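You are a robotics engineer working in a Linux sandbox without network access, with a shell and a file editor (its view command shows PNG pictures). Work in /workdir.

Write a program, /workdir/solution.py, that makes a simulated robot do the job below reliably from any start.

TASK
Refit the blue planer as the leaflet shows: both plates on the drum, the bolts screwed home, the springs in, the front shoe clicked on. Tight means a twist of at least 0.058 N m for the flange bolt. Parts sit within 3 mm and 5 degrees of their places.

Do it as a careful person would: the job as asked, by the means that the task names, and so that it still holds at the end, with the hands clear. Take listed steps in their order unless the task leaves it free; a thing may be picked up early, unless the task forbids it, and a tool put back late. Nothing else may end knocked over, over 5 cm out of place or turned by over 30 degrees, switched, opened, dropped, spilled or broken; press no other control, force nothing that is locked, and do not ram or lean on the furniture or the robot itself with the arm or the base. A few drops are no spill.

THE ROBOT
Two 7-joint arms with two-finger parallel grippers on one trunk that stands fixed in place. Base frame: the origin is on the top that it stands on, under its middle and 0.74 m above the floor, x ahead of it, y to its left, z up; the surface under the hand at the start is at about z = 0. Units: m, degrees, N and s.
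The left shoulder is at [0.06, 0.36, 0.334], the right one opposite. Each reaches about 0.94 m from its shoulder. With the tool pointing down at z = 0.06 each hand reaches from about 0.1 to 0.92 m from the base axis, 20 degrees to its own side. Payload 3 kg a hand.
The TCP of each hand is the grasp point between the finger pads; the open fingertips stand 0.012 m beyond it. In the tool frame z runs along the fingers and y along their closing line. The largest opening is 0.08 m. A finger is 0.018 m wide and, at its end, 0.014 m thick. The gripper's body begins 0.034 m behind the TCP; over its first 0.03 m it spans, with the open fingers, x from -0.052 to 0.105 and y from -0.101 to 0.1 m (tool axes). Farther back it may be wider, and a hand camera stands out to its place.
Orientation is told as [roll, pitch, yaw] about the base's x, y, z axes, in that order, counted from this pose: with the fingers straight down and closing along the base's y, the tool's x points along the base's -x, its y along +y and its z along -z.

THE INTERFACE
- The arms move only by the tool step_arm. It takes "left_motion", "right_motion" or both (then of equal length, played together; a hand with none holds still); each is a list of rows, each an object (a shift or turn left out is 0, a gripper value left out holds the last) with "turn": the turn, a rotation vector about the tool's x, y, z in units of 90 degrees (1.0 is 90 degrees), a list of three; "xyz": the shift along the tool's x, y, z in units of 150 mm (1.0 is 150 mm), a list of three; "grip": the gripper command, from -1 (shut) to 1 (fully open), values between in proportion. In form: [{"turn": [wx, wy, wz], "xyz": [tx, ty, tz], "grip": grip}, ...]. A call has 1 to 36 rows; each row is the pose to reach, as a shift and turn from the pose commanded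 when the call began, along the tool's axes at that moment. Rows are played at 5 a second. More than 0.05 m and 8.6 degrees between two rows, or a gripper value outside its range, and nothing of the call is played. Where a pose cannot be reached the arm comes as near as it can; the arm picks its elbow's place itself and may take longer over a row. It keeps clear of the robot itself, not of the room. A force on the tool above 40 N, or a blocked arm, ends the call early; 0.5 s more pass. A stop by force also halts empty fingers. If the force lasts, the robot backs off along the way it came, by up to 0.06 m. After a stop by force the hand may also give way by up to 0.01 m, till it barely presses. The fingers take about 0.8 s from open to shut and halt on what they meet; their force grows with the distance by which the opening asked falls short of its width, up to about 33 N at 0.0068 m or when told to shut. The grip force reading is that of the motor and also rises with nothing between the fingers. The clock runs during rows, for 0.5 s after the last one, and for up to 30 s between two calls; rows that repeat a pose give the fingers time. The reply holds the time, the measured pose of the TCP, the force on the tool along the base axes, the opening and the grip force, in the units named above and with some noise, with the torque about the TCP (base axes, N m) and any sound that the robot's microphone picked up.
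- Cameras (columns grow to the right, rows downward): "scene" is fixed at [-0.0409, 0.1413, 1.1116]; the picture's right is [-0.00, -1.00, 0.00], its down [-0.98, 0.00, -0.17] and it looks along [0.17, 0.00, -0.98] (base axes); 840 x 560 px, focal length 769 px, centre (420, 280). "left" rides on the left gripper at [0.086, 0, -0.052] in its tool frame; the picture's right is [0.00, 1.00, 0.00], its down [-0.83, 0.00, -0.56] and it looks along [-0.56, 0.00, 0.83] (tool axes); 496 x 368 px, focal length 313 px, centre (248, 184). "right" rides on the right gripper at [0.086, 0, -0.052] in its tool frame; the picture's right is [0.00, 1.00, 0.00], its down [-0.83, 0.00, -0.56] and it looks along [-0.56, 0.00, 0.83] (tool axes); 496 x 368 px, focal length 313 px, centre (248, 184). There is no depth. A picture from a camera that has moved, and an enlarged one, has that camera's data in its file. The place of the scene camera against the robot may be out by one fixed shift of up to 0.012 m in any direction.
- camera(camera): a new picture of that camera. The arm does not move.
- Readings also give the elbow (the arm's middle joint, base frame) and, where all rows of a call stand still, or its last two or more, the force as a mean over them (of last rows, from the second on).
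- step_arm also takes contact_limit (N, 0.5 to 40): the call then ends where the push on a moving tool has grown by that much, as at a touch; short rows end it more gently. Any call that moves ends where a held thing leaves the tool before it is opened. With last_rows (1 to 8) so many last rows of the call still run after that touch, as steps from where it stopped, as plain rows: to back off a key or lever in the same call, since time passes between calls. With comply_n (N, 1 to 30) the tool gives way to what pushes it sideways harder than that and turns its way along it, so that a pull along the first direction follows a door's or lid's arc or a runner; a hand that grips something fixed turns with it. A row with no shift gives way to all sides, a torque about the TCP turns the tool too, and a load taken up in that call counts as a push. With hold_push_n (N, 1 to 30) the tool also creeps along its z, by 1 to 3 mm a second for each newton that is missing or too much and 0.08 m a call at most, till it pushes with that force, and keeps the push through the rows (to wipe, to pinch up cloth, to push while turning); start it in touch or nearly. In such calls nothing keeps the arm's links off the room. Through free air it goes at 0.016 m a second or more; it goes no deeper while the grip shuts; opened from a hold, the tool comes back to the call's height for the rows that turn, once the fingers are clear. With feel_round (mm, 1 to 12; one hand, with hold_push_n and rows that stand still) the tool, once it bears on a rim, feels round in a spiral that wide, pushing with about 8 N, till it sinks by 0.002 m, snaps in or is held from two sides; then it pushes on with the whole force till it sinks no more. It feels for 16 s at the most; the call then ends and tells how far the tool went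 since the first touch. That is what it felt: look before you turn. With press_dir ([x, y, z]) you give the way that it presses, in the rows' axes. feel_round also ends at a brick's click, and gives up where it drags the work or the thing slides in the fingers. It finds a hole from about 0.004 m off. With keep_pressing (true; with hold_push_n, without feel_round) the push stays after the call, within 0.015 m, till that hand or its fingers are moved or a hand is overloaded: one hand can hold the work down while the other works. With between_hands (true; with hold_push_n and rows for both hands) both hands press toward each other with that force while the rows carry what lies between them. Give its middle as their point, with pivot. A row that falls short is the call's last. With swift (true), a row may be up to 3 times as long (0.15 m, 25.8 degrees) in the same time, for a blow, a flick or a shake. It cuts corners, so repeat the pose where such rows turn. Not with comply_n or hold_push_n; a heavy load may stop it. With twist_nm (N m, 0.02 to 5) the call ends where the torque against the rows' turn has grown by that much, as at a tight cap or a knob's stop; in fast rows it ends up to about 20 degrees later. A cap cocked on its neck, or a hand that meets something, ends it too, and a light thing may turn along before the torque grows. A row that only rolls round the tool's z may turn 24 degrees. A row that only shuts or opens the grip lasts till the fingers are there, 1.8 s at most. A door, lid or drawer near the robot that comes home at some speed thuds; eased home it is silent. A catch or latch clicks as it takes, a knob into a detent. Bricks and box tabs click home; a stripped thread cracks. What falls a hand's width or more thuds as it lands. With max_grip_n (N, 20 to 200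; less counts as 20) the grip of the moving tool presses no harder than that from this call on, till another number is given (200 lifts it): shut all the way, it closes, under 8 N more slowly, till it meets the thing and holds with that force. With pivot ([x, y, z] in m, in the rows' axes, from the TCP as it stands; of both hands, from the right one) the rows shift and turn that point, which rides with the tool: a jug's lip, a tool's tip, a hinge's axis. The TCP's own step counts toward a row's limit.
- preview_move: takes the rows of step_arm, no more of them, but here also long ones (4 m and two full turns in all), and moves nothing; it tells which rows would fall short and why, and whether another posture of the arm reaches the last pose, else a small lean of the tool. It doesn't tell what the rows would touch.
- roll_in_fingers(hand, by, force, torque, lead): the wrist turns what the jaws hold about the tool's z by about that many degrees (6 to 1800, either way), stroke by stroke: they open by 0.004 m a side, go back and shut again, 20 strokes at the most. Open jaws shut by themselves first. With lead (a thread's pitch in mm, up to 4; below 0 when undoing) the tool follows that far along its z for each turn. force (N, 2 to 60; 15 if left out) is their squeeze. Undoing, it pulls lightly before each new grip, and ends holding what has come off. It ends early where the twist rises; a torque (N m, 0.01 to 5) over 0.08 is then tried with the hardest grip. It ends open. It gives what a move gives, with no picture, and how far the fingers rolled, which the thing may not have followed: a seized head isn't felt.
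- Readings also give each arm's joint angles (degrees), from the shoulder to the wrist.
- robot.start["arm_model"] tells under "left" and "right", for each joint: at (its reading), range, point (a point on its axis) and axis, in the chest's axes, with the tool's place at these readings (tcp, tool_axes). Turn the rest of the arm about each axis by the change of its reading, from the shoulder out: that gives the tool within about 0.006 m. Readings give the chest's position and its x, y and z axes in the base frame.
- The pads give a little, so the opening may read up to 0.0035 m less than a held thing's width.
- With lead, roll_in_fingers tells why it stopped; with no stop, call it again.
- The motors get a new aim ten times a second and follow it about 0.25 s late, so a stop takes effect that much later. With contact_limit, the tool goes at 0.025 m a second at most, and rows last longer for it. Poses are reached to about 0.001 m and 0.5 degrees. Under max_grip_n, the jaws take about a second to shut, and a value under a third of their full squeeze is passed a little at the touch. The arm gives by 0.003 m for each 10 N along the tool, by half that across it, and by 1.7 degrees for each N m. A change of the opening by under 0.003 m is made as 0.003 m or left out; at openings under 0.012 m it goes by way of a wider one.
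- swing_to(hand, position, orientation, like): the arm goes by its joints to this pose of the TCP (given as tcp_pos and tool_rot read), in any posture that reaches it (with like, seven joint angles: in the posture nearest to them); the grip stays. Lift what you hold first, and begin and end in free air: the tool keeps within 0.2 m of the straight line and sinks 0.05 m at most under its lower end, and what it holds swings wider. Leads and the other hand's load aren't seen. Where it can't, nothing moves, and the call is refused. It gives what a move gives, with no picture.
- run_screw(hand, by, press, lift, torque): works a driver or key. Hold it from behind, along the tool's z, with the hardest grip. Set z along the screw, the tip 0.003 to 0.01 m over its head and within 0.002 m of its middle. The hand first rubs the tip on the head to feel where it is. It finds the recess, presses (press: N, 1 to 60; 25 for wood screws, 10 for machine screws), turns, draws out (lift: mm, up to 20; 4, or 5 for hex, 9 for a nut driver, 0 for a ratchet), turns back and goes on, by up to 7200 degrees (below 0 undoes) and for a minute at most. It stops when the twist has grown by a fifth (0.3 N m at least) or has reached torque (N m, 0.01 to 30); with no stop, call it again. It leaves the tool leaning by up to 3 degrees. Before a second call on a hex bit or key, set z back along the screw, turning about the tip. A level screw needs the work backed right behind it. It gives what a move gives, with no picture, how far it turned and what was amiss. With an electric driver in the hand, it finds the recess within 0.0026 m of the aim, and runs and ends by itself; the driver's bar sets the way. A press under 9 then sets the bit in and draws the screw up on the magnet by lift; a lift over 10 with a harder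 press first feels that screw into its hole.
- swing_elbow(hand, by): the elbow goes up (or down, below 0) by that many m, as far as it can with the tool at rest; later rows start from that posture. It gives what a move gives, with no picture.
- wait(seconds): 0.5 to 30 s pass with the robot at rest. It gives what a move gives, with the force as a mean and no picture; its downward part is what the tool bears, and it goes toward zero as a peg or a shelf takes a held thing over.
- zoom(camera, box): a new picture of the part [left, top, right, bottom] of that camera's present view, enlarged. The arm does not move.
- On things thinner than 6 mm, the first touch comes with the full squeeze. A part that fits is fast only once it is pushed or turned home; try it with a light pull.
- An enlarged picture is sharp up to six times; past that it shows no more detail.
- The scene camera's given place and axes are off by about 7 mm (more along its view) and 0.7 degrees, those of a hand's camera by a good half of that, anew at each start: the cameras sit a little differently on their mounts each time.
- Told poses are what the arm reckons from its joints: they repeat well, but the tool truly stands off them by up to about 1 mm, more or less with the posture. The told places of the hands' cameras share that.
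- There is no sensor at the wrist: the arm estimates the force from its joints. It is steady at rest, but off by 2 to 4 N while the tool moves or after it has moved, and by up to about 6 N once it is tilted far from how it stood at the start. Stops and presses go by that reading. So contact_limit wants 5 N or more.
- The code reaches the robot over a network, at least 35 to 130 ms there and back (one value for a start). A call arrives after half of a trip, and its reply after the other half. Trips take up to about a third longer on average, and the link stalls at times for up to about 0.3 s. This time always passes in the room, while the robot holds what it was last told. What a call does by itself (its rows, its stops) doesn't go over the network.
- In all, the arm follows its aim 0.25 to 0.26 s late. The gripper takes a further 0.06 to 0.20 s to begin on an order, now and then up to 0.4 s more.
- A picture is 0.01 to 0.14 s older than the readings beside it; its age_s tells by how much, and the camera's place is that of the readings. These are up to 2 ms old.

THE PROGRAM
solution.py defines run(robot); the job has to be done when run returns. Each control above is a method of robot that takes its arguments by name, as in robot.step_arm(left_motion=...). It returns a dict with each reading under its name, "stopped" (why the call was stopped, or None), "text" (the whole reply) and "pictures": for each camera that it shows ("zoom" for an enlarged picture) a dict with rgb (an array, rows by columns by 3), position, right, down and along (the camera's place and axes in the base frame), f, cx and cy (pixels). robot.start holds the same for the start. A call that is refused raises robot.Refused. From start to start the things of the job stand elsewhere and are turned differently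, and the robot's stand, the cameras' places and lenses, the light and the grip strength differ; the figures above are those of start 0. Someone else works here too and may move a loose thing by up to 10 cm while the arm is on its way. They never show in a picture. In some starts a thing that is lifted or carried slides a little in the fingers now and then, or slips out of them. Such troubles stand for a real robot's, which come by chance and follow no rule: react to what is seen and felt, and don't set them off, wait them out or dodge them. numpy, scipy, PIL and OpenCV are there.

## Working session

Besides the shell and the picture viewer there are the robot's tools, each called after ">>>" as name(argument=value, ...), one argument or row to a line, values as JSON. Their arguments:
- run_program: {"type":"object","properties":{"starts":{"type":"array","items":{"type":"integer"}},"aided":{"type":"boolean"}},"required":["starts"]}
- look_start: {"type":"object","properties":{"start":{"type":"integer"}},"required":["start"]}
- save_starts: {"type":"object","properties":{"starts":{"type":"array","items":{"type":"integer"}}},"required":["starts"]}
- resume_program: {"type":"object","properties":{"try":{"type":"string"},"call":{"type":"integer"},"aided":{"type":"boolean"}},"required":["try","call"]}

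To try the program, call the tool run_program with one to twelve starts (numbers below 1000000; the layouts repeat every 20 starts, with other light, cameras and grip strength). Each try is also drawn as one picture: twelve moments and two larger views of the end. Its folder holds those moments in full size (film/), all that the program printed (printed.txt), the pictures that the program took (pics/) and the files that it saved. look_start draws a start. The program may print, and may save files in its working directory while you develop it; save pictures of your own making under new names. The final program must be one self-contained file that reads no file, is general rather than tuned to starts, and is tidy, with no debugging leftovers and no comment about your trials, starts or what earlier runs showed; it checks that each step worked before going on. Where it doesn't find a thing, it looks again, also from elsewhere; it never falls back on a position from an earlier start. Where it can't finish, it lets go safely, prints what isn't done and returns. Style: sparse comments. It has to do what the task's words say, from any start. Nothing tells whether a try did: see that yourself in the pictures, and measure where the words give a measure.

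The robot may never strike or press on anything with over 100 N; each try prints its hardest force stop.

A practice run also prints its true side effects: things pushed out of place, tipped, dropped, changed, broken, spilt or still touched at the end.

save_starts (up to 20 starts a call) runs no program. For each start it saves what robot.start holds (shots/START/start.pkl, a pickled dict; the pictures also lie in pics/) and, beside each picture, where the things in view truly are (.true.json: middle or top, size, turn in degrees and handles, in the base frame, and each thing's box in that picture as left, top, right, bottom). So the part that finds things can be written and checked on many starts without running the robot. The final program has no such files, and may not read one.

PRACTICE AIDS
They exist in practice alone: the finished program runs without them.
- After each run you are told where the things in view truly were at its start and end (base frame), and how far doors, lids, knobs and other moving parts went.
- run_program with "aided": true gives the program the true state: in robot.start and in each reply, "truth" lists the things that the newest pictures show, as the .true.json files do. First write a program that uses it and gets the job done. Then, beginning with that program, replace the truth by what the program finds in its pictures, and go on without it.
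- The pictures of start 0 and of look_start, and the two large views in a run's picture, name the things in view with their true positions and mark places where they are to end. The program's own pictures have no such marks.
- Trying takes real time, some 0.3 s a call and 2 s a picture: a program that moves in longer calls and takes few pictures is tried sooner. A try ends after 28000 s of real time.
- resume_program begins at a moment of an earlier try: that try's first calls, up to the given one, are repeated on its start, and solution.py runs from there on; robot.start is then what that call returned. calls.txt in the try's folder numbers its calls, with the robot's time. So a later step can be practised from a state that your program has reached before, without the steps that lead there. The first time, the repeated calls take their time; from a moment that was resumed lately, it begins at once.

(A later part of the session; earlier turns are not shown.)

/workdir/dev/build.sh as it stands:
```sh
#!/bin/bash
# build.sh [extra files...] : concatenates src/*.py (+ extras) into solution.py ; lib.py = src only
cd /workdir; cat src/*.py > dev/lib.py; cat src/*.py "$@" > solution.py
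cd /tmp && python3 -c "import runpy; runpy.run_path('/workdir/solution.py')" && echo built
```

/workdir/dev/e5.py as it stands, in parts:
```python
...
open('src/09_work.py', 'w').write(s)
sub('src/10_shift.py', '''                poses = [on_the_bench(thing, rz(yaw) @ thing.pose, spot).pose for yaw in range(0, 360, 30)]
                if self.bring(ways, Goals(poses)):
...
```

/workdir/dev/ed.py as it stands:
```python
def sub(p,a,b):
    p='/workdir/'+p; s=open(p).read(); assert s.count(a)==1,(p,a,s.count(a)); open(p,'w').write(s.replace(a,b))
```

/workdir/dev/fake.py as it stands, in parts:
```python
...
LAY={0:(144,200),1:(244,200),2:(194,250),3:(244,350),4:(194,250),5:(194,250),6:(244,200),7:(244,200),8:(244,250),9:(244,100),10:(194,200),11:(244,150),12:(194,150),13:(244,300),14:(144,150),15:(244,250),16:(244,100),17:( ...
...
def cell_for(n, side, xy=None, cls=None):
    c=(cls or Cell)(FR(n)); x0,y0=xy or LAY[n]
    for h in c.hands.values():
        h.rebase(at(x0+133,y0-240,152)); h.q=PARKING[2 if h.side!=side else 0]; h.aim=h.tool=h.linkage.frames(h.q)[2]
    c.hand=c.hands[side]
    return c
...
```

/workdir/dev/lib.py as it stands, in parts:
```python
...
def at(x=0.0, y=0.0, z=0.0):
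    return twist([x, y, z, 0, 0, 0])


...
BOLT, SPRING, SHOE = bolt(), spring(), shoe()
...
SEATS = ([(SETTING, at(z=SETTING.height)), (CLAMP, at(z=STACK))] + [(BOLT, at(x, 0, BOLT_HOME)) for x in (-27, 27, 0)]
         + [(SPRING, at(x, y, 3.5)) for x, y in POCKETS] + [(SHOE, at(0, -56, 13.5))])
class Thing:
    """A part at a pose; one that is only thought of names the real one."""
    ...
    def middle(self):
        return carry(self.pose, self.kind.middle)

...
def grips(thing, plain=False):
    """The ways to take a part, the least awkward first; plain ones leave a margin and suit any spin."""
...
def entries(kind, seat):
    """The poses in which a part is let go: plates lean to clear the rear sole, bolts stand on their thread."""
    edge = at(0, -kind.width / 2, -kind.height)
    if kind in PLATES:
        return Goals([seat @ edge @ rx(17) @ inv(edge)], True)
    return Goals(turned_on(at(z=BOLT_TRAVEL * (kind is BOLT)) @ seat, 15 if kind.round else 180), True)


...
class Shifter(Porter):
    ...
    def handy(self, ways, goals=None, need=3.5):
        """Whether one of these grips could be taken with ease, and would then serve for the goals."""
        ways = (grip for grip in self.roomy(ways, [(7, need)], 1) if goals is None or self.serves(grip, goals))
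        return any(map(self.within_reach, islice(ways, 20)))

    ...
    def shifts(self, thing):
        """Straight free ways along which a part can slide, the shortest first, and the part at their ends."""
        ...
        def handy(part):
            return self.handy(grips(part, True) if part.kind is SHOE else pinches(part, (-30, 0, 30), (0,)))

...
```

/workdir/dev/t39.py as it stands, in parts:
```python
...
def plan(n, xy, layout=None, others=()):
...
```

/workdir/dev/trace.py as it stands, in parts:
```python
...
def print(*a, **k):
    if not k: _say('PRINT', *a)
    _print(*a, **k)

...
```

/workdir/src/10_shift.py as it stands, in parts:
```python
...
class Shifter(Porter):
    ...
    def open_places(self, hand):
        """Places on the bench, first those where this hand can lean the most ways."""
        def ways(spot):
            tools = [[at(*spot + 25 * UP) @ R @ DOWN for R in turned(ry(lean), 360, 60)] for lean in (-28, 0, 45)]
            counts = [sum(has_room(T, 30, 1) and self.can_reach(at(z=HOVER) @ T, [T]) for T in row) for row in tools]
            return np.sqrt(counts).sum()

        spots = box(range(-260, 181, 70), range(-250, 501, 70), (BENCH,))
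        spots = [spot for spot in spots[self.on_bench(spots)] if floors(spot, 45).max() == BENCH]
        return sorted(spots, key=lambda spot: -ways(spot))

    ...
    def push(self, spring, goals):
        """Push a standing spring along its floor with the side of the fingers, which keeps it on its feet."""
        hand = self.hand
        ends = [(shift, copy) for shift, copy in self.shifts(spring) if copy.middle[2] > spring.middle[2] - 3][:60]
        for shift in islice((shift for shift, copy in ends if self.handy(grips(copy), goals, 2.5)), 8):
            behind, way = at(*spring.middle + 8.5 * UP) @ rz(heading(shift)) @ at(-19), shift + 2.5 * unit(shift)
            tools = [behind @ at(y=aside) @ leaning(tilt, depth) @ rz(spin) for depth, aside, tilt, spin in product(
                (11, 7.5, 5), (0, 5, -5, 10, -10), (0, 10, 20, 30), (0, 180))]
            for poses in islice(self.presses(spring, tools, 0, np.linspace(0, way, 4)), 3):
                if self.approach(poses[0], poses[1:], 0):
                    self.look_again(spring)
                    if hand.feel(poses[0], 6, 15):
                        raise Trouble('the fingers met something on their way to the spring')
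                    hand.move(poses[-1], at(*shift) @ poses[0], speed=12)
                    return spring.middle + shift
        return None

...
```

```bash
cd /workdir && cat src/02_models.py src/05_hand.py && cat dev/fake.py dev/cap.py dev/tail.py
```

```text
# ---------------------------------------------------------------- what the things look like

BENCH = -152.0
HOLES = (-27.0, 0.0, 27.0)
POCKETS = ((-22.0, -56.0), (22.0, -56.0))
FRONT, SOLE = -4.7, 13.3

PLANER = Shape(
    [box((-38.9, 38.9), (-84.8, -28.0), (-16, FRONT)), box((-12.2, 12.2), (-27.8, -21.7), (-12, -3.1)),
     box((-40.5, 40.5), (25.9, 191.7), (5.7, SOLE))],
    [(x, 0, 0, 2.65, 1) for x in HOLES] + [(x, y, FRONT, 7.9, 1) for x, y in POCKETS]
    + [(x, y, SOLE, 6.0, 1) for x in (-22.5, 22.5) for y in (46.1, 161.3)],
    [box((-40, 40), (-20, 20), (-30, 0)), box((-50, -41), (-27, 130), (-60, 4)),
     box((41, 50), (-27, 40), (-60, 4))], step=2.5)


def finger_solids(side):
    stem = np.vstack([box((-9, 9), (8, 16), (-5.85,)), box((-11, 11), (4, 27), (-24, -36))])
    return [solid * [1, side, 1] for solid in (box((-9, 9), (0, 14.2), (-5.85, 12)), stem)]


PAD_LINES = np.array([((8.8, 0.5, -5.85), (8.8, 8.5, -5.85)), ((-8.8, 0.5, -5.85), (-8.8, 7, -5.85)),
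                      ((8.8, 9.5, -4.5), (8.8, 9.5, 6.5)), ((8.8, 14.45, -4.5), (8.8, 14.4, 6.5)),
                      ((7.5, 1, 10.32), (7.5, 12, 10.32)), ((8, 0, -5.85), (3, 0, -5.85)),
                      ((-8, 0, -5.85), (-3, 0, -5.85))])
FINGERS = {s: Shape([], hidden=finger_solids(s)) for s in (-1, 1)}
PADS = {s: Shape([], lines=[(a, b, (1, 0, 0)) for a, b in PAD_LINES * [1, s, 1]], step=0.5) for s in (-1, 1)}
MOUNT = at(86.4, 0, -52.1) @ ry(-34.25) @ rz(90)


# What stands round the drum: x from, to, y from, to, and the top.
FIXTURES = np.array([
    (-3000, 3000, -3000, 3000, BENCH),
    (-164.5, -100.5, 95, 275.5, -143), (-158.5, -106, 114, 156, -128.2), (-165, -101, 180.5, 196.5, -132),
    (-165, -101, 232.5, 248.5, -132), (-168.5, -97, -133, 3.6, -146), (-166.4, -99, -108.8, -68.8, -119.5),
    (-166, -99, -44.7, -16.6, -142.5), (-84.5, 85, -100, 225.5, -134.5), (-57, 57, -73, -39, -23),
    (-38.9, 38.9, -84.8, -28, FRONT), (-41, 41, -28, -20, -3.1), (-41, 41, -20, 26, 0),
    (-40.5, 40.5, 25.9, 191.7, SOLE), (-66.5, -50, -22.5, 116, -3), (-51, -41, -31, 131, 4),
    (41, 51, -23, 42, 4), (41, 75, 42, 125, 4),
    (-25, 25, 190, 228, -10), (25, 78, 125, 222, -99)])
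PLANER_SPOTS = np.array([(0, -56, FRONT), (0, 0, 0), (0, 55, SOLE), (0, 110, SOLE), (0, 165, SOLE)])
STATION = Shape([], hidden=[box(b[:2], b[2:4], (b[4] - 30, b[4])) for b in FIXTURES[1:]])


class Kind:
    """A sort of part. Its origin is the middle of its top; it is gripped across y, depth mm deep."""

    def __init__(self, name, shape, symmetry, height, width, depth, grain, least, rests, tray):
        self.name, self.shape, self.symmetry, self.height, self.width = name, shape, symmetry, height, width
        self.depth, self.grain, self.least, self.tray = depth, grain, least, np.array([-133, tray, -140])
        self.middle, self.round = np.array([0, 0, -height / 2]), symmetry < 90
        self.radius = np.linalg.norm(shape.corners, axis=1).max()
        self.skin = np.vstack([shape.points, shape.corners]) if self.round else skin(shape.solids, grain)
        self.rests = [R @ at(*-self.middle) for R in rests]


def turned(R, stop, step):
    return [rz(a) @ R for a in np.arange(0, stop, step)]


def plate(name, width, height):
    holes = [(x, 0, 3.46) for x in HOLES] + [(x, 7, 2.25) for x in (-13.5, 13.5)]
    shape = Shape([box((-39.55, 39.55), (-width / 2, width / 2), (-height, 0))], [(x, y, 0, r, 1) for x, y, r in holes])
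    return Kind(name, shape, 360, height, width, height + 2, 2.5, 0.7, turned(np.eye(4), 360, 5), 185)


def bolt():
    recess = lathe([(3.4, 0)], sides=6)
    shape = Shape([lathe([(5.03, 0), (5.82, -0.62), (5.82, -5.8)], sides=6), lathe([(7, -6.15), (7, -7.03)], sides=20),
                   lathe([(2.95, -7.03), (2.95, -17.6)], sides=16)],
                  lines=[(a, b, UP) for a, b in zip(recess, np.roll(recess, 1, 0))], step=0.7)
    rests = turned(np.eye(4), 60, 10) + turned(ry(180), 60, 15) + [
        T for tilt in (67, 102) for spin in (0, 30) for T in turned(ry(tilt) @ rz(spin), 360, 12)]
    return Kind('bolt', shape, 60, 17.6, 10, 4.7, 1.3, 0.52, rests, 185)


def spring():
    a = np.radians(np.arange(61) * 30)
    wire = np.c_[6.1 * np.cos(a), -6.1 * np.sin(a), -0.9 - 3.04 * a / 2 / np.pi]
    rods = [np.vstack([carry(aligned(at(*p), 2, b - a), lathe([(0.9, 0)], sides=6)) for p in (a, b)])
            for a, b in zip(wire, wire[1:])]
    shape = Shape([], hidden=rods, lines=[(a, b, UP, -UP) for a, b in zip(wire, wire[1:])], step=1.1, wire=0.9)
    rests = turned(np.eye(4), 360, 60) + turned(ry(90), 180, 9)
    return Kind('spring', shape, 15, 17, 14, 7, 1.0, 0.36, rests, -55)


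def shoe():
    shape = Shape([box((-40.45, 40.45), (-29, 29), (-8.3, 0))]
                  + [lathe([(4, -8.3), (4, -29.3), (1.8, -33)], x, sides=12) for x in (-22, 22)],
                  lines=[((x, -29, 0), (x, 29, 0), UP) for x in (-2.2, 2.2)], step=2)
    rests = [T for R in (np.eye(4), rx(180)) for T in turned(R, 180, 7.5)]
    rests += [T for R in (rx(46), ry(56), rx(90), ry(90)) for T in turned(R, 360, 7.5)]
    return Kind('front shoe', shape, 180, 33, 58, 6, 4.0, 0.61, rests, -55)


SETTING, CLAMP = plate('setting plate', 24.1, 2.3), plate('clamp plate', 27.1, 3.5)
PLATES = SETTING, CLAMP
BOLT, SPRING, SHOE = bolt(), spring(), shoe()
STACK = SETTING.height + CLAMP.height
BOLT_HOME, BOLT_TRAVEL = STACK + 7.03, 4.9
SEATS = ([(SETTING, at(z=SETTING.height)), (CLAMP, at(z=STACK))] + [(BOLT, at(x, 0, BOLT_HOME)) for x in (-27, 27, 0)]
         + [(SPRING, at(x, y, 3.5)) for x, y in POCKETS] + [(SHOE, at(0, -56, 13.5))])


class Thing:
    """A part at a pose; one that is only thought of names the real one."""

    def __init__(self, kind, pose, views=(), real=None):
        self.kind, self.pose, self.views, self.real, self.seated = kind, pose, list(views), real or self, False

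    @property
    def middle(self):
        return carry(self.pose, self.kind.middle)

    @property
    def corners(self):
        return carry(self.pose, self.kind.shape.corners)

    @property
    def tilt(self):
        return angle(self.pose[:3, 2], UP)

    @property
    def lying(self):
        return self.kind.round and self.tilt > 40


# ---------------------------------------------------------------- one arm and its camera

class Hand:
    """Poses are in the base frame at first, and in the planer's frame once that is found."""

    def __init__(self, robot, side):
        self.robot, self.side = robot, side
        self.linkage = Linkage(robot.start, side)
        picture = robot.start['pictures'][side]
        self.f, self.frame = picture['f'], np.array(picture['rgb'].shape[1::-1], float)
        self.mount, self.told_mount, self.offsets, self.calibrated = MOUNT, MOUNT, [], False
        self.bias, self.heard_snap = np.zeros(3), False
        self.read(robot.start)
        self.aim = self.tool

    def rebase(self, planer):
        self.linkage.base, self.tool, self.aim = (inv(planer) @ T for T in (self.linkage.base, self.tool, self.aim))

    def read(self, reply):
        side, told = self.side, np.eye(4)
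        told[:3, :3] = Rotation.from_euler('xyz', reply[side + '_tool_rot'], degrees=True).as_matrix()
        told[:3, 3] = np.array(reply[side + '_tcp_pos']) * 1000
        self.tool = at(*-self.bias) @ self.linkage.base @ told @ DOWN
        self.q = np.array(reply[side + '_joint angles'], float)
        self.force = self.linkage.base[:3, :3] @ reply[side + '_ft_force']
        self.opening, self.stopped = reply[side + '_opening'] * 1000, reply['stopped']
        self.heard_snap |= 'snap' in reply['text'].partition('heard:')[2].partition('\n')[0]

    def rows(self, path, opening=None):
        grip = {} if opening is None else {'grip': float(np.clip(opening / 40 - 1, -1, 1))}
        steps = [untwist(inv(self.aim) @ T) for T in path]
        return {self.side + '_motion': [{'xyz': (v[:3] / 150).tolist(), 'turn': (v[3:] / 90).tolist(), **grip}
                                        for v in steps]}

    def play(self, path, opening=None, **options):
        """Run through the poses; True unless the call was stopped."""
        for i in range(0, len(path), 36):
            part = path[i:i + 36]
            self.read(self.robot.step_arm(**self.rows(part, opening), **options))
            self.aim = self.tool if self.stopped or 'hold_push_n' in options else part[-1]
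            if self.stopped:
                return False
        return True

    def reaches(self, vias):
        return self.side + ' hand would fall short' not in self.robot.preview_move(**self.rows(vias))

    def has_posture(self, goal):
        reply = self.robot.preview_move(**self.rows([goal]))
        return self.side + ' hand would fall short' not in reply or 'another posture' in reply['text']

    def move(self, *vias, speed=150, opening=None):
        """Straight through free air, made good once if the arm ends off the goal."""
        goal = vias[-1]
        for _ in range(2):
            if not self.play(polyline(self.aim, vias, speed / 5, 7.5) + [goal], opening):
                raise Trouble(f'the {self.side} arm was stopped: {self.stopped}')
            length, turn = gap(self.tool, goal)
            if length < 1.5 and turn < 0.8:
                return
            self.aim, vias = self.tool, [goal]
        if length > 4 or turn > 2:
            raise Trouble(f'the {self.side} arm fell short')

    def feel(self, goal, limit=6, speed=12):
        """Slowly toward the goal; True on a touch. The force is only estimated, so it must be felt twice."""
        return not any(self.play(polyline(self.aim, [goal], speed / 5, 3) + [goal], contact_limit=limit)
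                       for _ in range(2))

    def feel_round(self, reach):
        """Press down lightly and feel round for a hole."""
        self.play([self.aim] * 2, hold_push_n=5, feel_round=reach, press_dir=(-self.aim[2, :3]).tolist())

    def wipe(self, vias, speed=10):
        """Move across while pressing down lightly."""
        self.play(polyline(self.aim, vias, speed / 5, 3), hold_push_n=6, press_dir=(-self.aim[2, :3]).tolist())

    def grip(self, opening):
        self.play([self.aim] * 2, opening)

    def roll(self, by, torque):
        """One stroke on a screw's head; True if the torque was reached."""
        self.read(self.robot.roll_in_fingers(hand=self.side, by=by, force=15, torque=torque, lead=1))
        self.aim = self.tool
        return 'torque asked' in (self.stopped or '')

    def swing(self, q):
        goal = self.linkage.frames(q)[2]
        told = inv(self.linkage.base) @ goal @ DOWN
        turn = Rotation.from_matrix(told[:3, :3]).as_euler('xyz', degrees=True)
        self.read(self.robot.swing_to(hand=self.side, position=(told[:3, 3] / 1000).tolist(),
                                      orientation=turn.tolist(), like=q.tolist()))
        self.aim = self.tool
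        if self.stopped:
            raise Trouble(f'the {self.side} arm was stopped: {self.stopped}')

    def look(self, points=None, margin=0.0):
        """A picture, enlarged to the given points and a margin round them."""
        if points is None:
            picture = self.robot.camera(camera=self.side)['pictures'][self.side]
        else:
            seen = carry(inv(self.tool @ self.mount), np.atleast_2d(points))
            depth = seen[:, 2:].clip(30)
            uv = self.frame / 2 + self.f * seen[:, :2] / depth
            low, high = (uv - margin * self.f / depth).min(0), (uv + margin * self.f / depth).max(0)
            half = self.frame / 2 * np.clip(((high - low) / self.frame).max(), 1 / 6, 1)
            middle = np.clip((low + high) / 2, half, self.frame - half)
            window = np.r_[middle - half, middle + half].round().astype(int).tolist()
            picture = self.robot.zoom(camera=self.side, box=window)['pictures']['zoom']
        told = self.linkage.base @ pose([picture[k] for k in ('right', 'down', 'along')], picture['position'])
        if not self.calibrated:
            self.offsets.append((inv(self.tool @ MOUNT) @ told)[2, 3])
            self.told_mount = MOUNT @ at(z=np.mean(self.offsets))
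        view = View(picture, self, told, self.opening)
        if self.calibrated:
            # A picture's pose is steadier than the tool's reading.
            self.bias += 0.5 * (self.tool - view.tool)[:3, 3]
            self.aim = self.tool = view.tool
        return view


def facing(target, distance, yaw, pitch=34.25):
    """The tool's pose whose camera looks at the target; the default pitch looks straight down."""
    turn = rz(yaw) @ ry(pitch) @ DOWN @ MOUNT
    turn[:3, 3] = target - distance * turn[:3, 2]
    return turn @ inv(MOUNT)
from off import *
LAY={0:(144,200),1:(244,200),2:(194,250),3:(244,350),4:(194,250),5:(194,250),6:(244,200),7:(244,200),8:(244,250),9:(244,100),10:(194,200),11:(244,150),12:(194,150),13:(244,300),14:(144,150),15:(244,250),16:(244,100),17:(144,200),18:(244,300),19:(244,100)}
class FR:
    Refused=RuntimeError
    def __init__(s,n): s.start=pickle.load(open(f'/workdir/shots/{n}/start.pkl','rb'))
def cell_for(n, side, xy=None, cls=None):
    c=(cls or Cell)(FR(n)); x0,y0=xy or LAY[n]
    for h in c.hands.values():
        h.rebase(at(x0+133,y0-240,152)); h.q=PARKING[2 if h.side!=side else 0]; h.aim=h.tool=h.linkage.frames(h.q)[2]
    c.hand=c.hands[side]
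    return c
def why(c,q):
    linkage=c.hand.linkage
    column, arm, hand = linkage.balls(q)
    other = next(h for h in c.hands.values() if h is not c.hand)
    others = np.vstack(other.linkage.balls(other.q))
    moving = np.vstack([arm, hand]); local = np.c_[carry(inv(linkage.base), moving[:, :3]), moving[:, 3]]
    free = np.linalg.norm(outside(arm, np.vstack([FIXTURES, KEEP_OUT])).clip(0), axis=0) - arm[:, 3:]
    return dict(q=q.round(),slack=round(linkage.slack(q)),free=round(free.min()),others=round(apart(moving,others)),post=round(apart(local,MAST)),foot=round(over(local,MAST_FOOT)),own=round(apart(moving[7:],column)))


class _Cap(BaseException): pass
_read_cap = Hand.read
_T0 = [None]
def _capped_read(self, reply):
    _read_cap(self, reply)
    if _T0[0] is None: _T0[0] = _time.time()
    if reply.get('clock', 0) > _LIMIT[0] or _time.process_time() > _LIMIT[1]: raise _Cap()
Hand.read = _capped_read
_LIMIT = [3000, 800]
_run = run
def run(robot):
    try: _run(robot)
    except _Cap: print('CAPPED')


SEATS = SEATS[5:]
```

```bash
cd /workdir && cp -r src dev/src_v9 && cat > dev/t43.py <<'EOF'
from t39 import *
import sys
def table(n, xy):
    c = cell_for(n, 'left', None, cls=Fitter); c.unseen = np.zeros((0, 3))
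    thing = Thing(SPRING, at(*xy, -129)); c.things = [thing] + [Thing(q, s) for q, s in SEATS[:5]]
    goals = entries(SPRING, SEATS[6][1]); t0=time.time()
    ends = [(shift, copy) for shift, copy in c.shifts(thing) if copy.middle[2] > thing.middle[2] - 3]
    print(LAY[n], xy, len(ends), 'ends', round(time.time()-t0,1))
    for shift, copy in ends[:60]:
        t0=time.time(); g = grips(copy); t1=time.time()
        r = [c.handy(g, goals, need) for need in (2.5, 1.5, 0.8)]
        print(shift[:2], copy.middle[:2].round(1), r, round(t1-t0,1), round(time.time()-t1,1), flush=True)
table(int(sys.argv[1]), (float(sys.argv[2]), float(sys.argv[3])))
EOF
cd dev && export OMP_NUM_THREADS=1 OPENBLAS_NUM_THREADS=1 && ./build.sh && nproc && timeout 500 python3 t43.py 0 -129.8 -62
```

```text
built
1
(144, 200) (-129.8, -62.0) 23 ends 1.3
[-5.  0.] [-134.8  -62. ] [False, False, False] 0.1 5.9
[0. 5.] [-129.8  -57. ] [False, False, False] 0.1 6.9
[5. 0.] [-124.8  -62. ] [False, False, False] 0.2 7.8
[-5.  5.] [-134.8  -57. ] [False, False, False] 0.2 7.3
[5. 5.] [-124.8  -57. ] [False, False, False] 0.1 7.2
[-10.   0.] [-139.8  -62. ] [False, False, False] 0.2 8.2
[10.  0.] [-119.8  -62. ] [False, False, False] 0.2 7.6
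[-10.   5.] [-139.8  -57. ] [False, False, False] 0.2 8.0
[10.  5.] [-119.8  -57. ] [False, False, False] 0.2 7.1
[-15.   0.] [-144.8  -62. ] [False, False, False] 0.2 6.9
[15.  0.] [-114.8  -62. ] [False, False, False] 0.1 6.5
[-15.   5.] [-144.8  -57. ] [False, False, False] 0.2 8.6
[15.  5.] [-114.8  -57. ] [False, False, False] 0.2 7.6
[-20.   0.] [-149.8  -62. ] [False, False, True] 0.2 6.2
[20.  0.] [-109.8  -62. ] [False, False, False] 0.3 6.9
[-20.   5.] [-149.8  -57. ] [False, True, True] 0.2 5.7
[20.  5.] [-109.8  -57. ] [False, False, False] 0.2 8.1
[-25.   0.] [-154.8  -62. ] [False, True, True] 0.2 4.2
[25.  0.] [-104.8  -62. ] [False, False, False] 0.2 6.3
[-25.   5.] [-154.8  -57. ] [True, True, True] 0.1 1.0
[25.  5.] [-104.8  -57. ] [False, False, False] 0.1 5.8
[-30.   0.] [-159.8  -62. ] [False, True, True] 0.1 3.1
[-30.   5.] [-159.8  -57. ] [True, True, True] 0.2 0.3
```

```bash
cd /workdir && PYTHONPATH=dev python3 - <<'EOF'
from ed import sub
sub('src/10_shift.py', """        for shift in islice((shift for shift, copy in ends if self.handy(grips(copy), goals, 2.5)), 8):""",
"""        for shift in islice((shift for shift, copy in ends[::-1] if self.handy(grips(copy), goals, 1.5)), 8):""")
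sub('src/10_shift.py', "range(-250, 501, 70)", "range(-215, 501, 70)")
EOF
cd dev && export OMP_NUM_THREADS=1 OPENBLAS_NUM_THREADS=1 && ./build.sh && timeout 570 python3 -c "
from t39 import *
plan(0, (-129.8, -62.0)); plan(0, (-129.8, -61.4))
for n, xy in ((0, (-130, -61)), (3, (-109, -55)), (6, (-127, -61)), (12, (-106, -55)), (13, (-111, -53)), (18, (-133, -62)), (0, (-106, -55)), (14, (-130, -61)), (14, (-106, -61)), (14, (-145, -61)), (9, (-106, -61)), (2, (-118, -58))): plan(n, xy)
"
```

```text
built
(144, 200) (-129.8, -62.0) push [-30.   0.] tool [-111.  -52. -123.   -0.  -10.    0.] [13] | bring/plan [-5. -5. 90.] o21 [3]
(144, 200) (-129.8, -61.4) push [-30.   0.] tool [-111.  -51. -123.   -0.  -10.    0.] [16] | bring/plan [-5. -5. 90.] o21 [0]
(144, 200) (-130, -61) push [-30.   0.] tool [-112.  -51. -123.   -0.  -10.    0.] [17] | bring/plan [-5. -5. 90.] o21 [0]
(244, 350) (-109, -55) bring/plan [  38.    6. -113.] o21 [4]
(244, 200) (-127, -61) push [-35.   0.] tool [-109.  -51. -123.   -0.  -10.    0.] [17] | bring/plan [  5.  -4. -75.] o21 [0]
(194, 150) (-106, -55) drag/shift [ -3. -20. -15.] o[-70.   0.   0.] [72]
(244, 300) (-111, -53) bring/plan [  38.    6. -113.] o21 [2]
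(244, 300) (-133, -62) push [-30.   0.] tool [-115.  -52. -123.   -0.  -10.    0.] [21] | bring/plan [  5.  -4. -75.] o21 [0]
(144, 200) (-106, -55) drag/shift [ 0. -0.  0.] o[-70.   0.   0.] [76]
(144, 150) (-130, -61) push [-30.   0.] tool [-112.  -51. -123.   -0.  -10.    0.] [17] | bring/plan [  5.  -5. -90.] o21 [0]
(144, 150) (-106, -61) NOWAY
(144, 150) (-145, -61) push [-15.   0.] tool [-126.  -51. -124.    0.    0.   -0.] [49] | bring/plan [  5.  -5. -90.] o21 [0]
(244, 100) (-106, -61) push [-55.   5.] tool [ -88.  -53. -119.   -1.  -30.   -5.] [18] | bring/plan [-5. -5. 90.] o21 [0]
(194, 250) (-118, -58) drag/shift [  1. -10.  15.] o[-55.   0.   0.] [62]
```

```bash
cd /workdir && ls runs | tail -30; cat dev/sum.sh dev/tr.sh dev/moves.sh
```

```text
056_start31
056_start32
056_start33
056_start34
056_start35
056_start36
057_start1
057_start12
057_start14
057_start17
057_start18
057_start2
057_start3
057_start9
058_start37
058_start38
058_start39
058_start40
058_start42
058_start44
058_start48
058_start54
059_start100
059_start103
059_start106
059_start107
059_start112
059_start117
059_start118
059_start137
#!/bin/bash
# sum.sh NNN [pattern]: short trace of each start of a run
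for d in $(ls -d /workdir/runs/$1_start* | sort -V); do echo "== $(basename $d)"; grep -E "${2:-PRINT|RAISED|None  \[|heard|left the tool}" $d/trace.txt | grep -vE "bring_out|insert  ->|scan \(|pick \(.*-> None|look_again.*-> None" | cut -c1-${3:-200}; done
#!/bin/bash
# tr.sh RUN from to [width]: trace lines between robot times, shortened
awk -v a=$2 -v b=$3 '$1>=a && $1<=b' /workdir/runs/$1/trace.txt | grep -vE "bring_out|rebase|swing" | sed -E 's/ +/ /g; s/\[0s\]//; s/ -> None//; s/\[ /[/g; s/ \]/]/g; s/(left|right) hand/h/' | cut -c1-${4:-170}
#!/bin/bash
# moves.sh RUN...: the shifting steps with what was seen after them
for d in "$@"; do echo "== $d"; grep -E "look_again \(|(drag|rock|lay|move_out|push)  -> \[|examine  -> [a-z]|PRINT|in_hand|left the|passed its" /workdir/runs/$d/trace.txt | sed -E 's/ +/ /g; s/\[ /[/g; s/ \]/]/g; s/\) -> None.*//; s/\[[0-9]+s\]//' | grep -v in_hand | cut -c1-${W:-135}; done
```

```bash
cd /workdir && W=120 dev/moves.sh 059_start112 059_start100 | grep -E "==|spring|push|drag" | head -40; for r in runs/05[5689]_start*; do echo -n "$(basename $r): "; grep -E "examine  -> spring" $r/trace.txt | head -3 | sed -E 's/ +/ /g; s/.*-> spring//' | cut -c1-36 | tr '\n' '|'; echo; done
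```

```text
== 059_start112
 91 examine -> spring@[-105.1 -55.1 -137.5] yaw 115 tilt 0 err [0.2 -0.8 0.4] tilt 0 [2.05]  
 111 examine -> spring@[-155.8 -51.8 -135.5] yaw -180 tilt 9 err [0.5 -0.5 2.5] tilt 0 [1.49, 1.28, 1.83]  
 143 look_again (spring@[-156.4 -52. -137.5] yaw -178 tilt 0 err [-0.1 -0.6 0.4] tilt 0
 256 look_again (spring@[-105.1 -55.1 -137.5] yaw 115 tilt 0 err [0.3 -1.1 0.3] tilt 0
 270 drag -> [-175.1 -55.1 -137.5]  
 301 examine -> spring@[-138.8 -57.7 -137.5] yaw 118 tilt 0 err [-0.4 -0.7 0.4] tilt 0 [2.04]  
 332 look_again (spring@[-138.8 -57.7 -137.5] yaw 118 tilt 0 err [-0.4 -0.7 0.4] tilt 0
 360 examine -> spring@[-151.7 -57.8 -136.2] yaw -55 tilt 10 err [0.8 -0.8 1.7] tilt 0 [1.62, 1.06, 1.89]  
 379 look_again (spring@[-151.8 -58.2 -136.9] yaw -54 tilt 9 err [0.6 -1.1 1.1] tilt 0
 429 drag -> [-98.1 -171.2 -134.4]  
 482 drag -> [-97.9 -168.2 -138.5]  
== 059_start100
 83 examine -> spring@[-129.8 -62. -137.5] yaw 118 tilt 0 err [0.9 -0.6 0.3] tilt 0 [1.58, 1.16, 1.36]  
 128 examine -> spring@[-113.6 -31.5 -137.5] yaw -59 tilt 0 err [1.2 -0.2 0.3] tilt 0 [2.14]  
 141 look_again (spring@[-113.9 -31.3 -137.5] yaw -55 tilt 0 err [0.9 0.1 0.3] tilt 0
 248 look_again (spring@[-130.1 -61.4 -137.5] yaw 116 tilt 0 err [0.7 -0.2 0.4] tilt 0
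 258 drag -> [-175.1 -61.4 -137.5]  
 272 examine -> spring@[-151.3 -54.7 -138.8] yaw -87 tilt 93 err [1.5 -0.5 1.1] tilt 90 [0.66, 0.91, 0.55]  
 311 look_again (spring@[-151.3 -54.6 -138.8] yaw -87 tilt 93 err [1.5 -0.4 1.1] tilt 90
 320 drag -> [-176.3 -54.6 -138.8]  
 342 examine -> spring@[-175.7 -54.1 -143.1] yaw 106 tilt 61 err [1.1 0.2 -1.2] tilt 118 [1.3, 0.76, 1.94]  
 400 look_again (spring@[-175.7 -53. -143.1] yaw 108 tilt 61 err [1.1 1.3 -1.2] tilt 118
 442 examine -> spring@[21.1 -249.3 -144.8] yaw -148 tilt 92 err [1.5 0.5 1.1] tilt 90 [1.7, 0.64, 1.66]  
 442 PRINT Setback: there is no way to grip the spring.
 776 examine -> spring@[19.5 -249.7 -145.] yaw -60 tilt 91 err [-0.3 0.9 1.2] tilt 90 [1.45, 0.7, 1.54]  
 839 look_again (spring@[19.6 -249.6 -145.] yaw -59 tilt 91 err [-0.2 1. 1.1] tilt 90
 855 PRINT Setback: the spring cannot be set down.
 904 examine -> spring@[22.1 -247.2 -145.] yaw 67 tilt 89 err [1.5 0.6 0.9] tilt 90 [1.82, 0.64, 1.85]  
 941 look_again (spring@[21.1 -247. -145.] yaw 122 tilt 89 err [0.5 0.8 0.9] tilt 90
 992 look_again (spring@[5.5 138.1 21.8] yaw -120 tilt 0 err [1.7 -0.1 0.7] tilt 0
 1074 drag -> [-137.4 -172.5 -138.]  
055_start20: @[-129.5 -61.1 -137.5] yaw 115 tilt |@[-113.5 -31.5 -137.5] yaw 120 tilt |@[-152.4 -60.1 -143.7] yaw -97 tilt |
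055_start21: @[-151.8 -30.3 -137.5] yaw 117 tilt |@[-113.9 -30.3 -137.5] yaw 57 tilt 0|
055_start23: @[-109.3 -55.3 -137.5] yaw 121 tilt |@[-152. -31.3 -137.5] yaw 58 tilt 0 |
055_start25: @[-151.8 -30.8 -137.5] yaw 119 tilt |@[-112.5 -31.6 -137.5] yaw 2 tilt 0 |
055_start26: @[-114. -31.1 -137.5] yaw 57 tilt 0 |@[-127.6 -61.2 -137.5] yaw 111 tilt |@[-113.2 -31.1 -137.5] yaw 122 tilt |
055_start27: @[-127. -60.1 -137.5] yaw 120 tilt 0|@[-114. -31.1 -137.5] yaw 57 tilt 0 |@[-152.6 -61.3 -137.2] yaw -179 tilt|
055_start28: @[-151.6 -31.6 -137.5] yaw 117 tilt |@[-114.8 -30.4 -137.5] yaw 60 tilt 0|
056_start29: @[-151.4 -30.6 -137.5] yaw 62 tilt 0|@[-114.2 -31.8 -137.5] yaw 116 tilt |
056_start30: @[-151.6 -30.9 -137.5] yaw 57 tilt 0|@[-113.8 -30.9 -137.5] yaw 119 tilt |
056_start31: @[-152.2 -31. -137.5] yaw 125 tilt 0|@[-114.1 -31.2 -137.5] yaw 178 tilt |
056_start32: @[-105.4 -55.2 -137.5] yaw 119 tilt |@[-156.1 -51.4 -135.3] yaw -120 tilt|@[-151.1 -56.8 -136.4] yaw -61 tilt |
056_start33: @[-111.5 -53.9 -137.5] yaw 121 tilt |@[-150.2 -60.1 -137.3] yaw -59 tilt |
056_start34: @[-113.8 -30.5 -137.5] yaw -122 tilt|@[-151.2 -30.6 -137.5] yaw 118 tilt |@[-151. -30.4 -137.5] yaw 118 tilt 0|
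056_start35: @[-151.7 -31.8 -137.5] yaw 59 tilt 0|@[-113.8 -31.6 -137.5] yaw 60 tilt 0|
056_start36: @[-152.7 -57.4 -135.1] yaw -57 tilt |@[-114.5 -32. -137.5] yaw 59 tilt 0 |
058_start37: @[-148.7 -55.9 -135.4] yaw 61 tilt 2|@[-113.7 -31.6 -137.5] yaw 116 tilt |@[-149.8 -55.6 -136.9] yaw -61 tilt |
058_start38: @[-132.7 -62. -137.5] yaw 119 tilt 0|@[-151.7 -31.6 -137.5] yaw 118 tilt |@[-167.7 -61.6 -135.8] yaw 62 tilt 1|
058_start39: @[-164.4 -8.8 -137.7] yaw -57 tilt 1|@[-113.9 -31.2 -137.5] yaw 118 tilt |@[-113.3 -31.3 -137.5] yaw 118 tilt |
058_start40: @[-129.7 -61.2 -137.5] yaw 120 tilt |@[-113.8 -31.2 -137.5] yaw 120 tilt |@[-151.3 -62.2 -139. ] yaw 86 tilt 9|
058_start42: @[-151.8 -31.2 -137.5] yaw 120 tilt |@[-114. -31.2 -137.5] yaw 119 tilt 0|
058_start44: @[-151.6 -31.4 -137.5] yaw 60 tilt 0|@[-113.9 -31.7 -137.5] yaw 119 tilt |
058_start48: @[-114.5 -29.7 -137.5] yaw 59 tilt 0|@[-151.7 -30.8 -137.5] yaw 60 tilt 0|
058_start54: @[-152.2 -30. -137.5] yaw 120 tilt 0|@[-114. -30.6 -137.5] yaw 121 tilt 0|
059_start100: @[-129.8 -62. -137.5] yaw 118 tilt 0|@[-113.6 -31.5 -137.5] yaw -59 tilt |@[-151.3 -54.7 -138.8] yaw -87 tilt |
059_start103: @[-151.9 -31.4 -137.5] yaw 121 tilt |@[-109. -55.2 -137.5] yaw 60 tilt 0 |
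059_start106: @[-127.4 -61.3 -137.5] yaw 116 tilt |@[-114. -31.3 -137.5] yaw 57 tilt 0 |@[-159.4 -61.4 -135.8] yaw -61 tilt |
059_start107: @[-127. -60. -137.5] yaw 116 tilt 0 |@[-114.4 -31.2 -137.5] yaw 56 tilt 0|@[-158.9 -59.9 -136.8] yaw 176 tilt |
059_start112: @[-105.1 -55.1 -137.5] yaw 115 tilt |@[-155.8 -51.8 -135.5] yaw -180 tilt|@[-138.8 -57.7 -137.5] yaw 118 tilt |
059_start117: @[-151.5 -56.4 -133.2] yaw -61 tilt |@[-113.8 -31.4 -137.5] yaw 119 tilt |
059_start118: @[-152.3 -30.1 -137.5] yaw 59 tilt 0|@[-133. -60.9 -137.5] yaw 119 tilt 0|@[-159.5 -60.7 -136.4] yaw -57 tilt |
059_start137: @[-150.3 -56.6 -135.5] yaw -61 tilt |@[-113.6 -31.8 -137.5] yaw 123 tilt |
```

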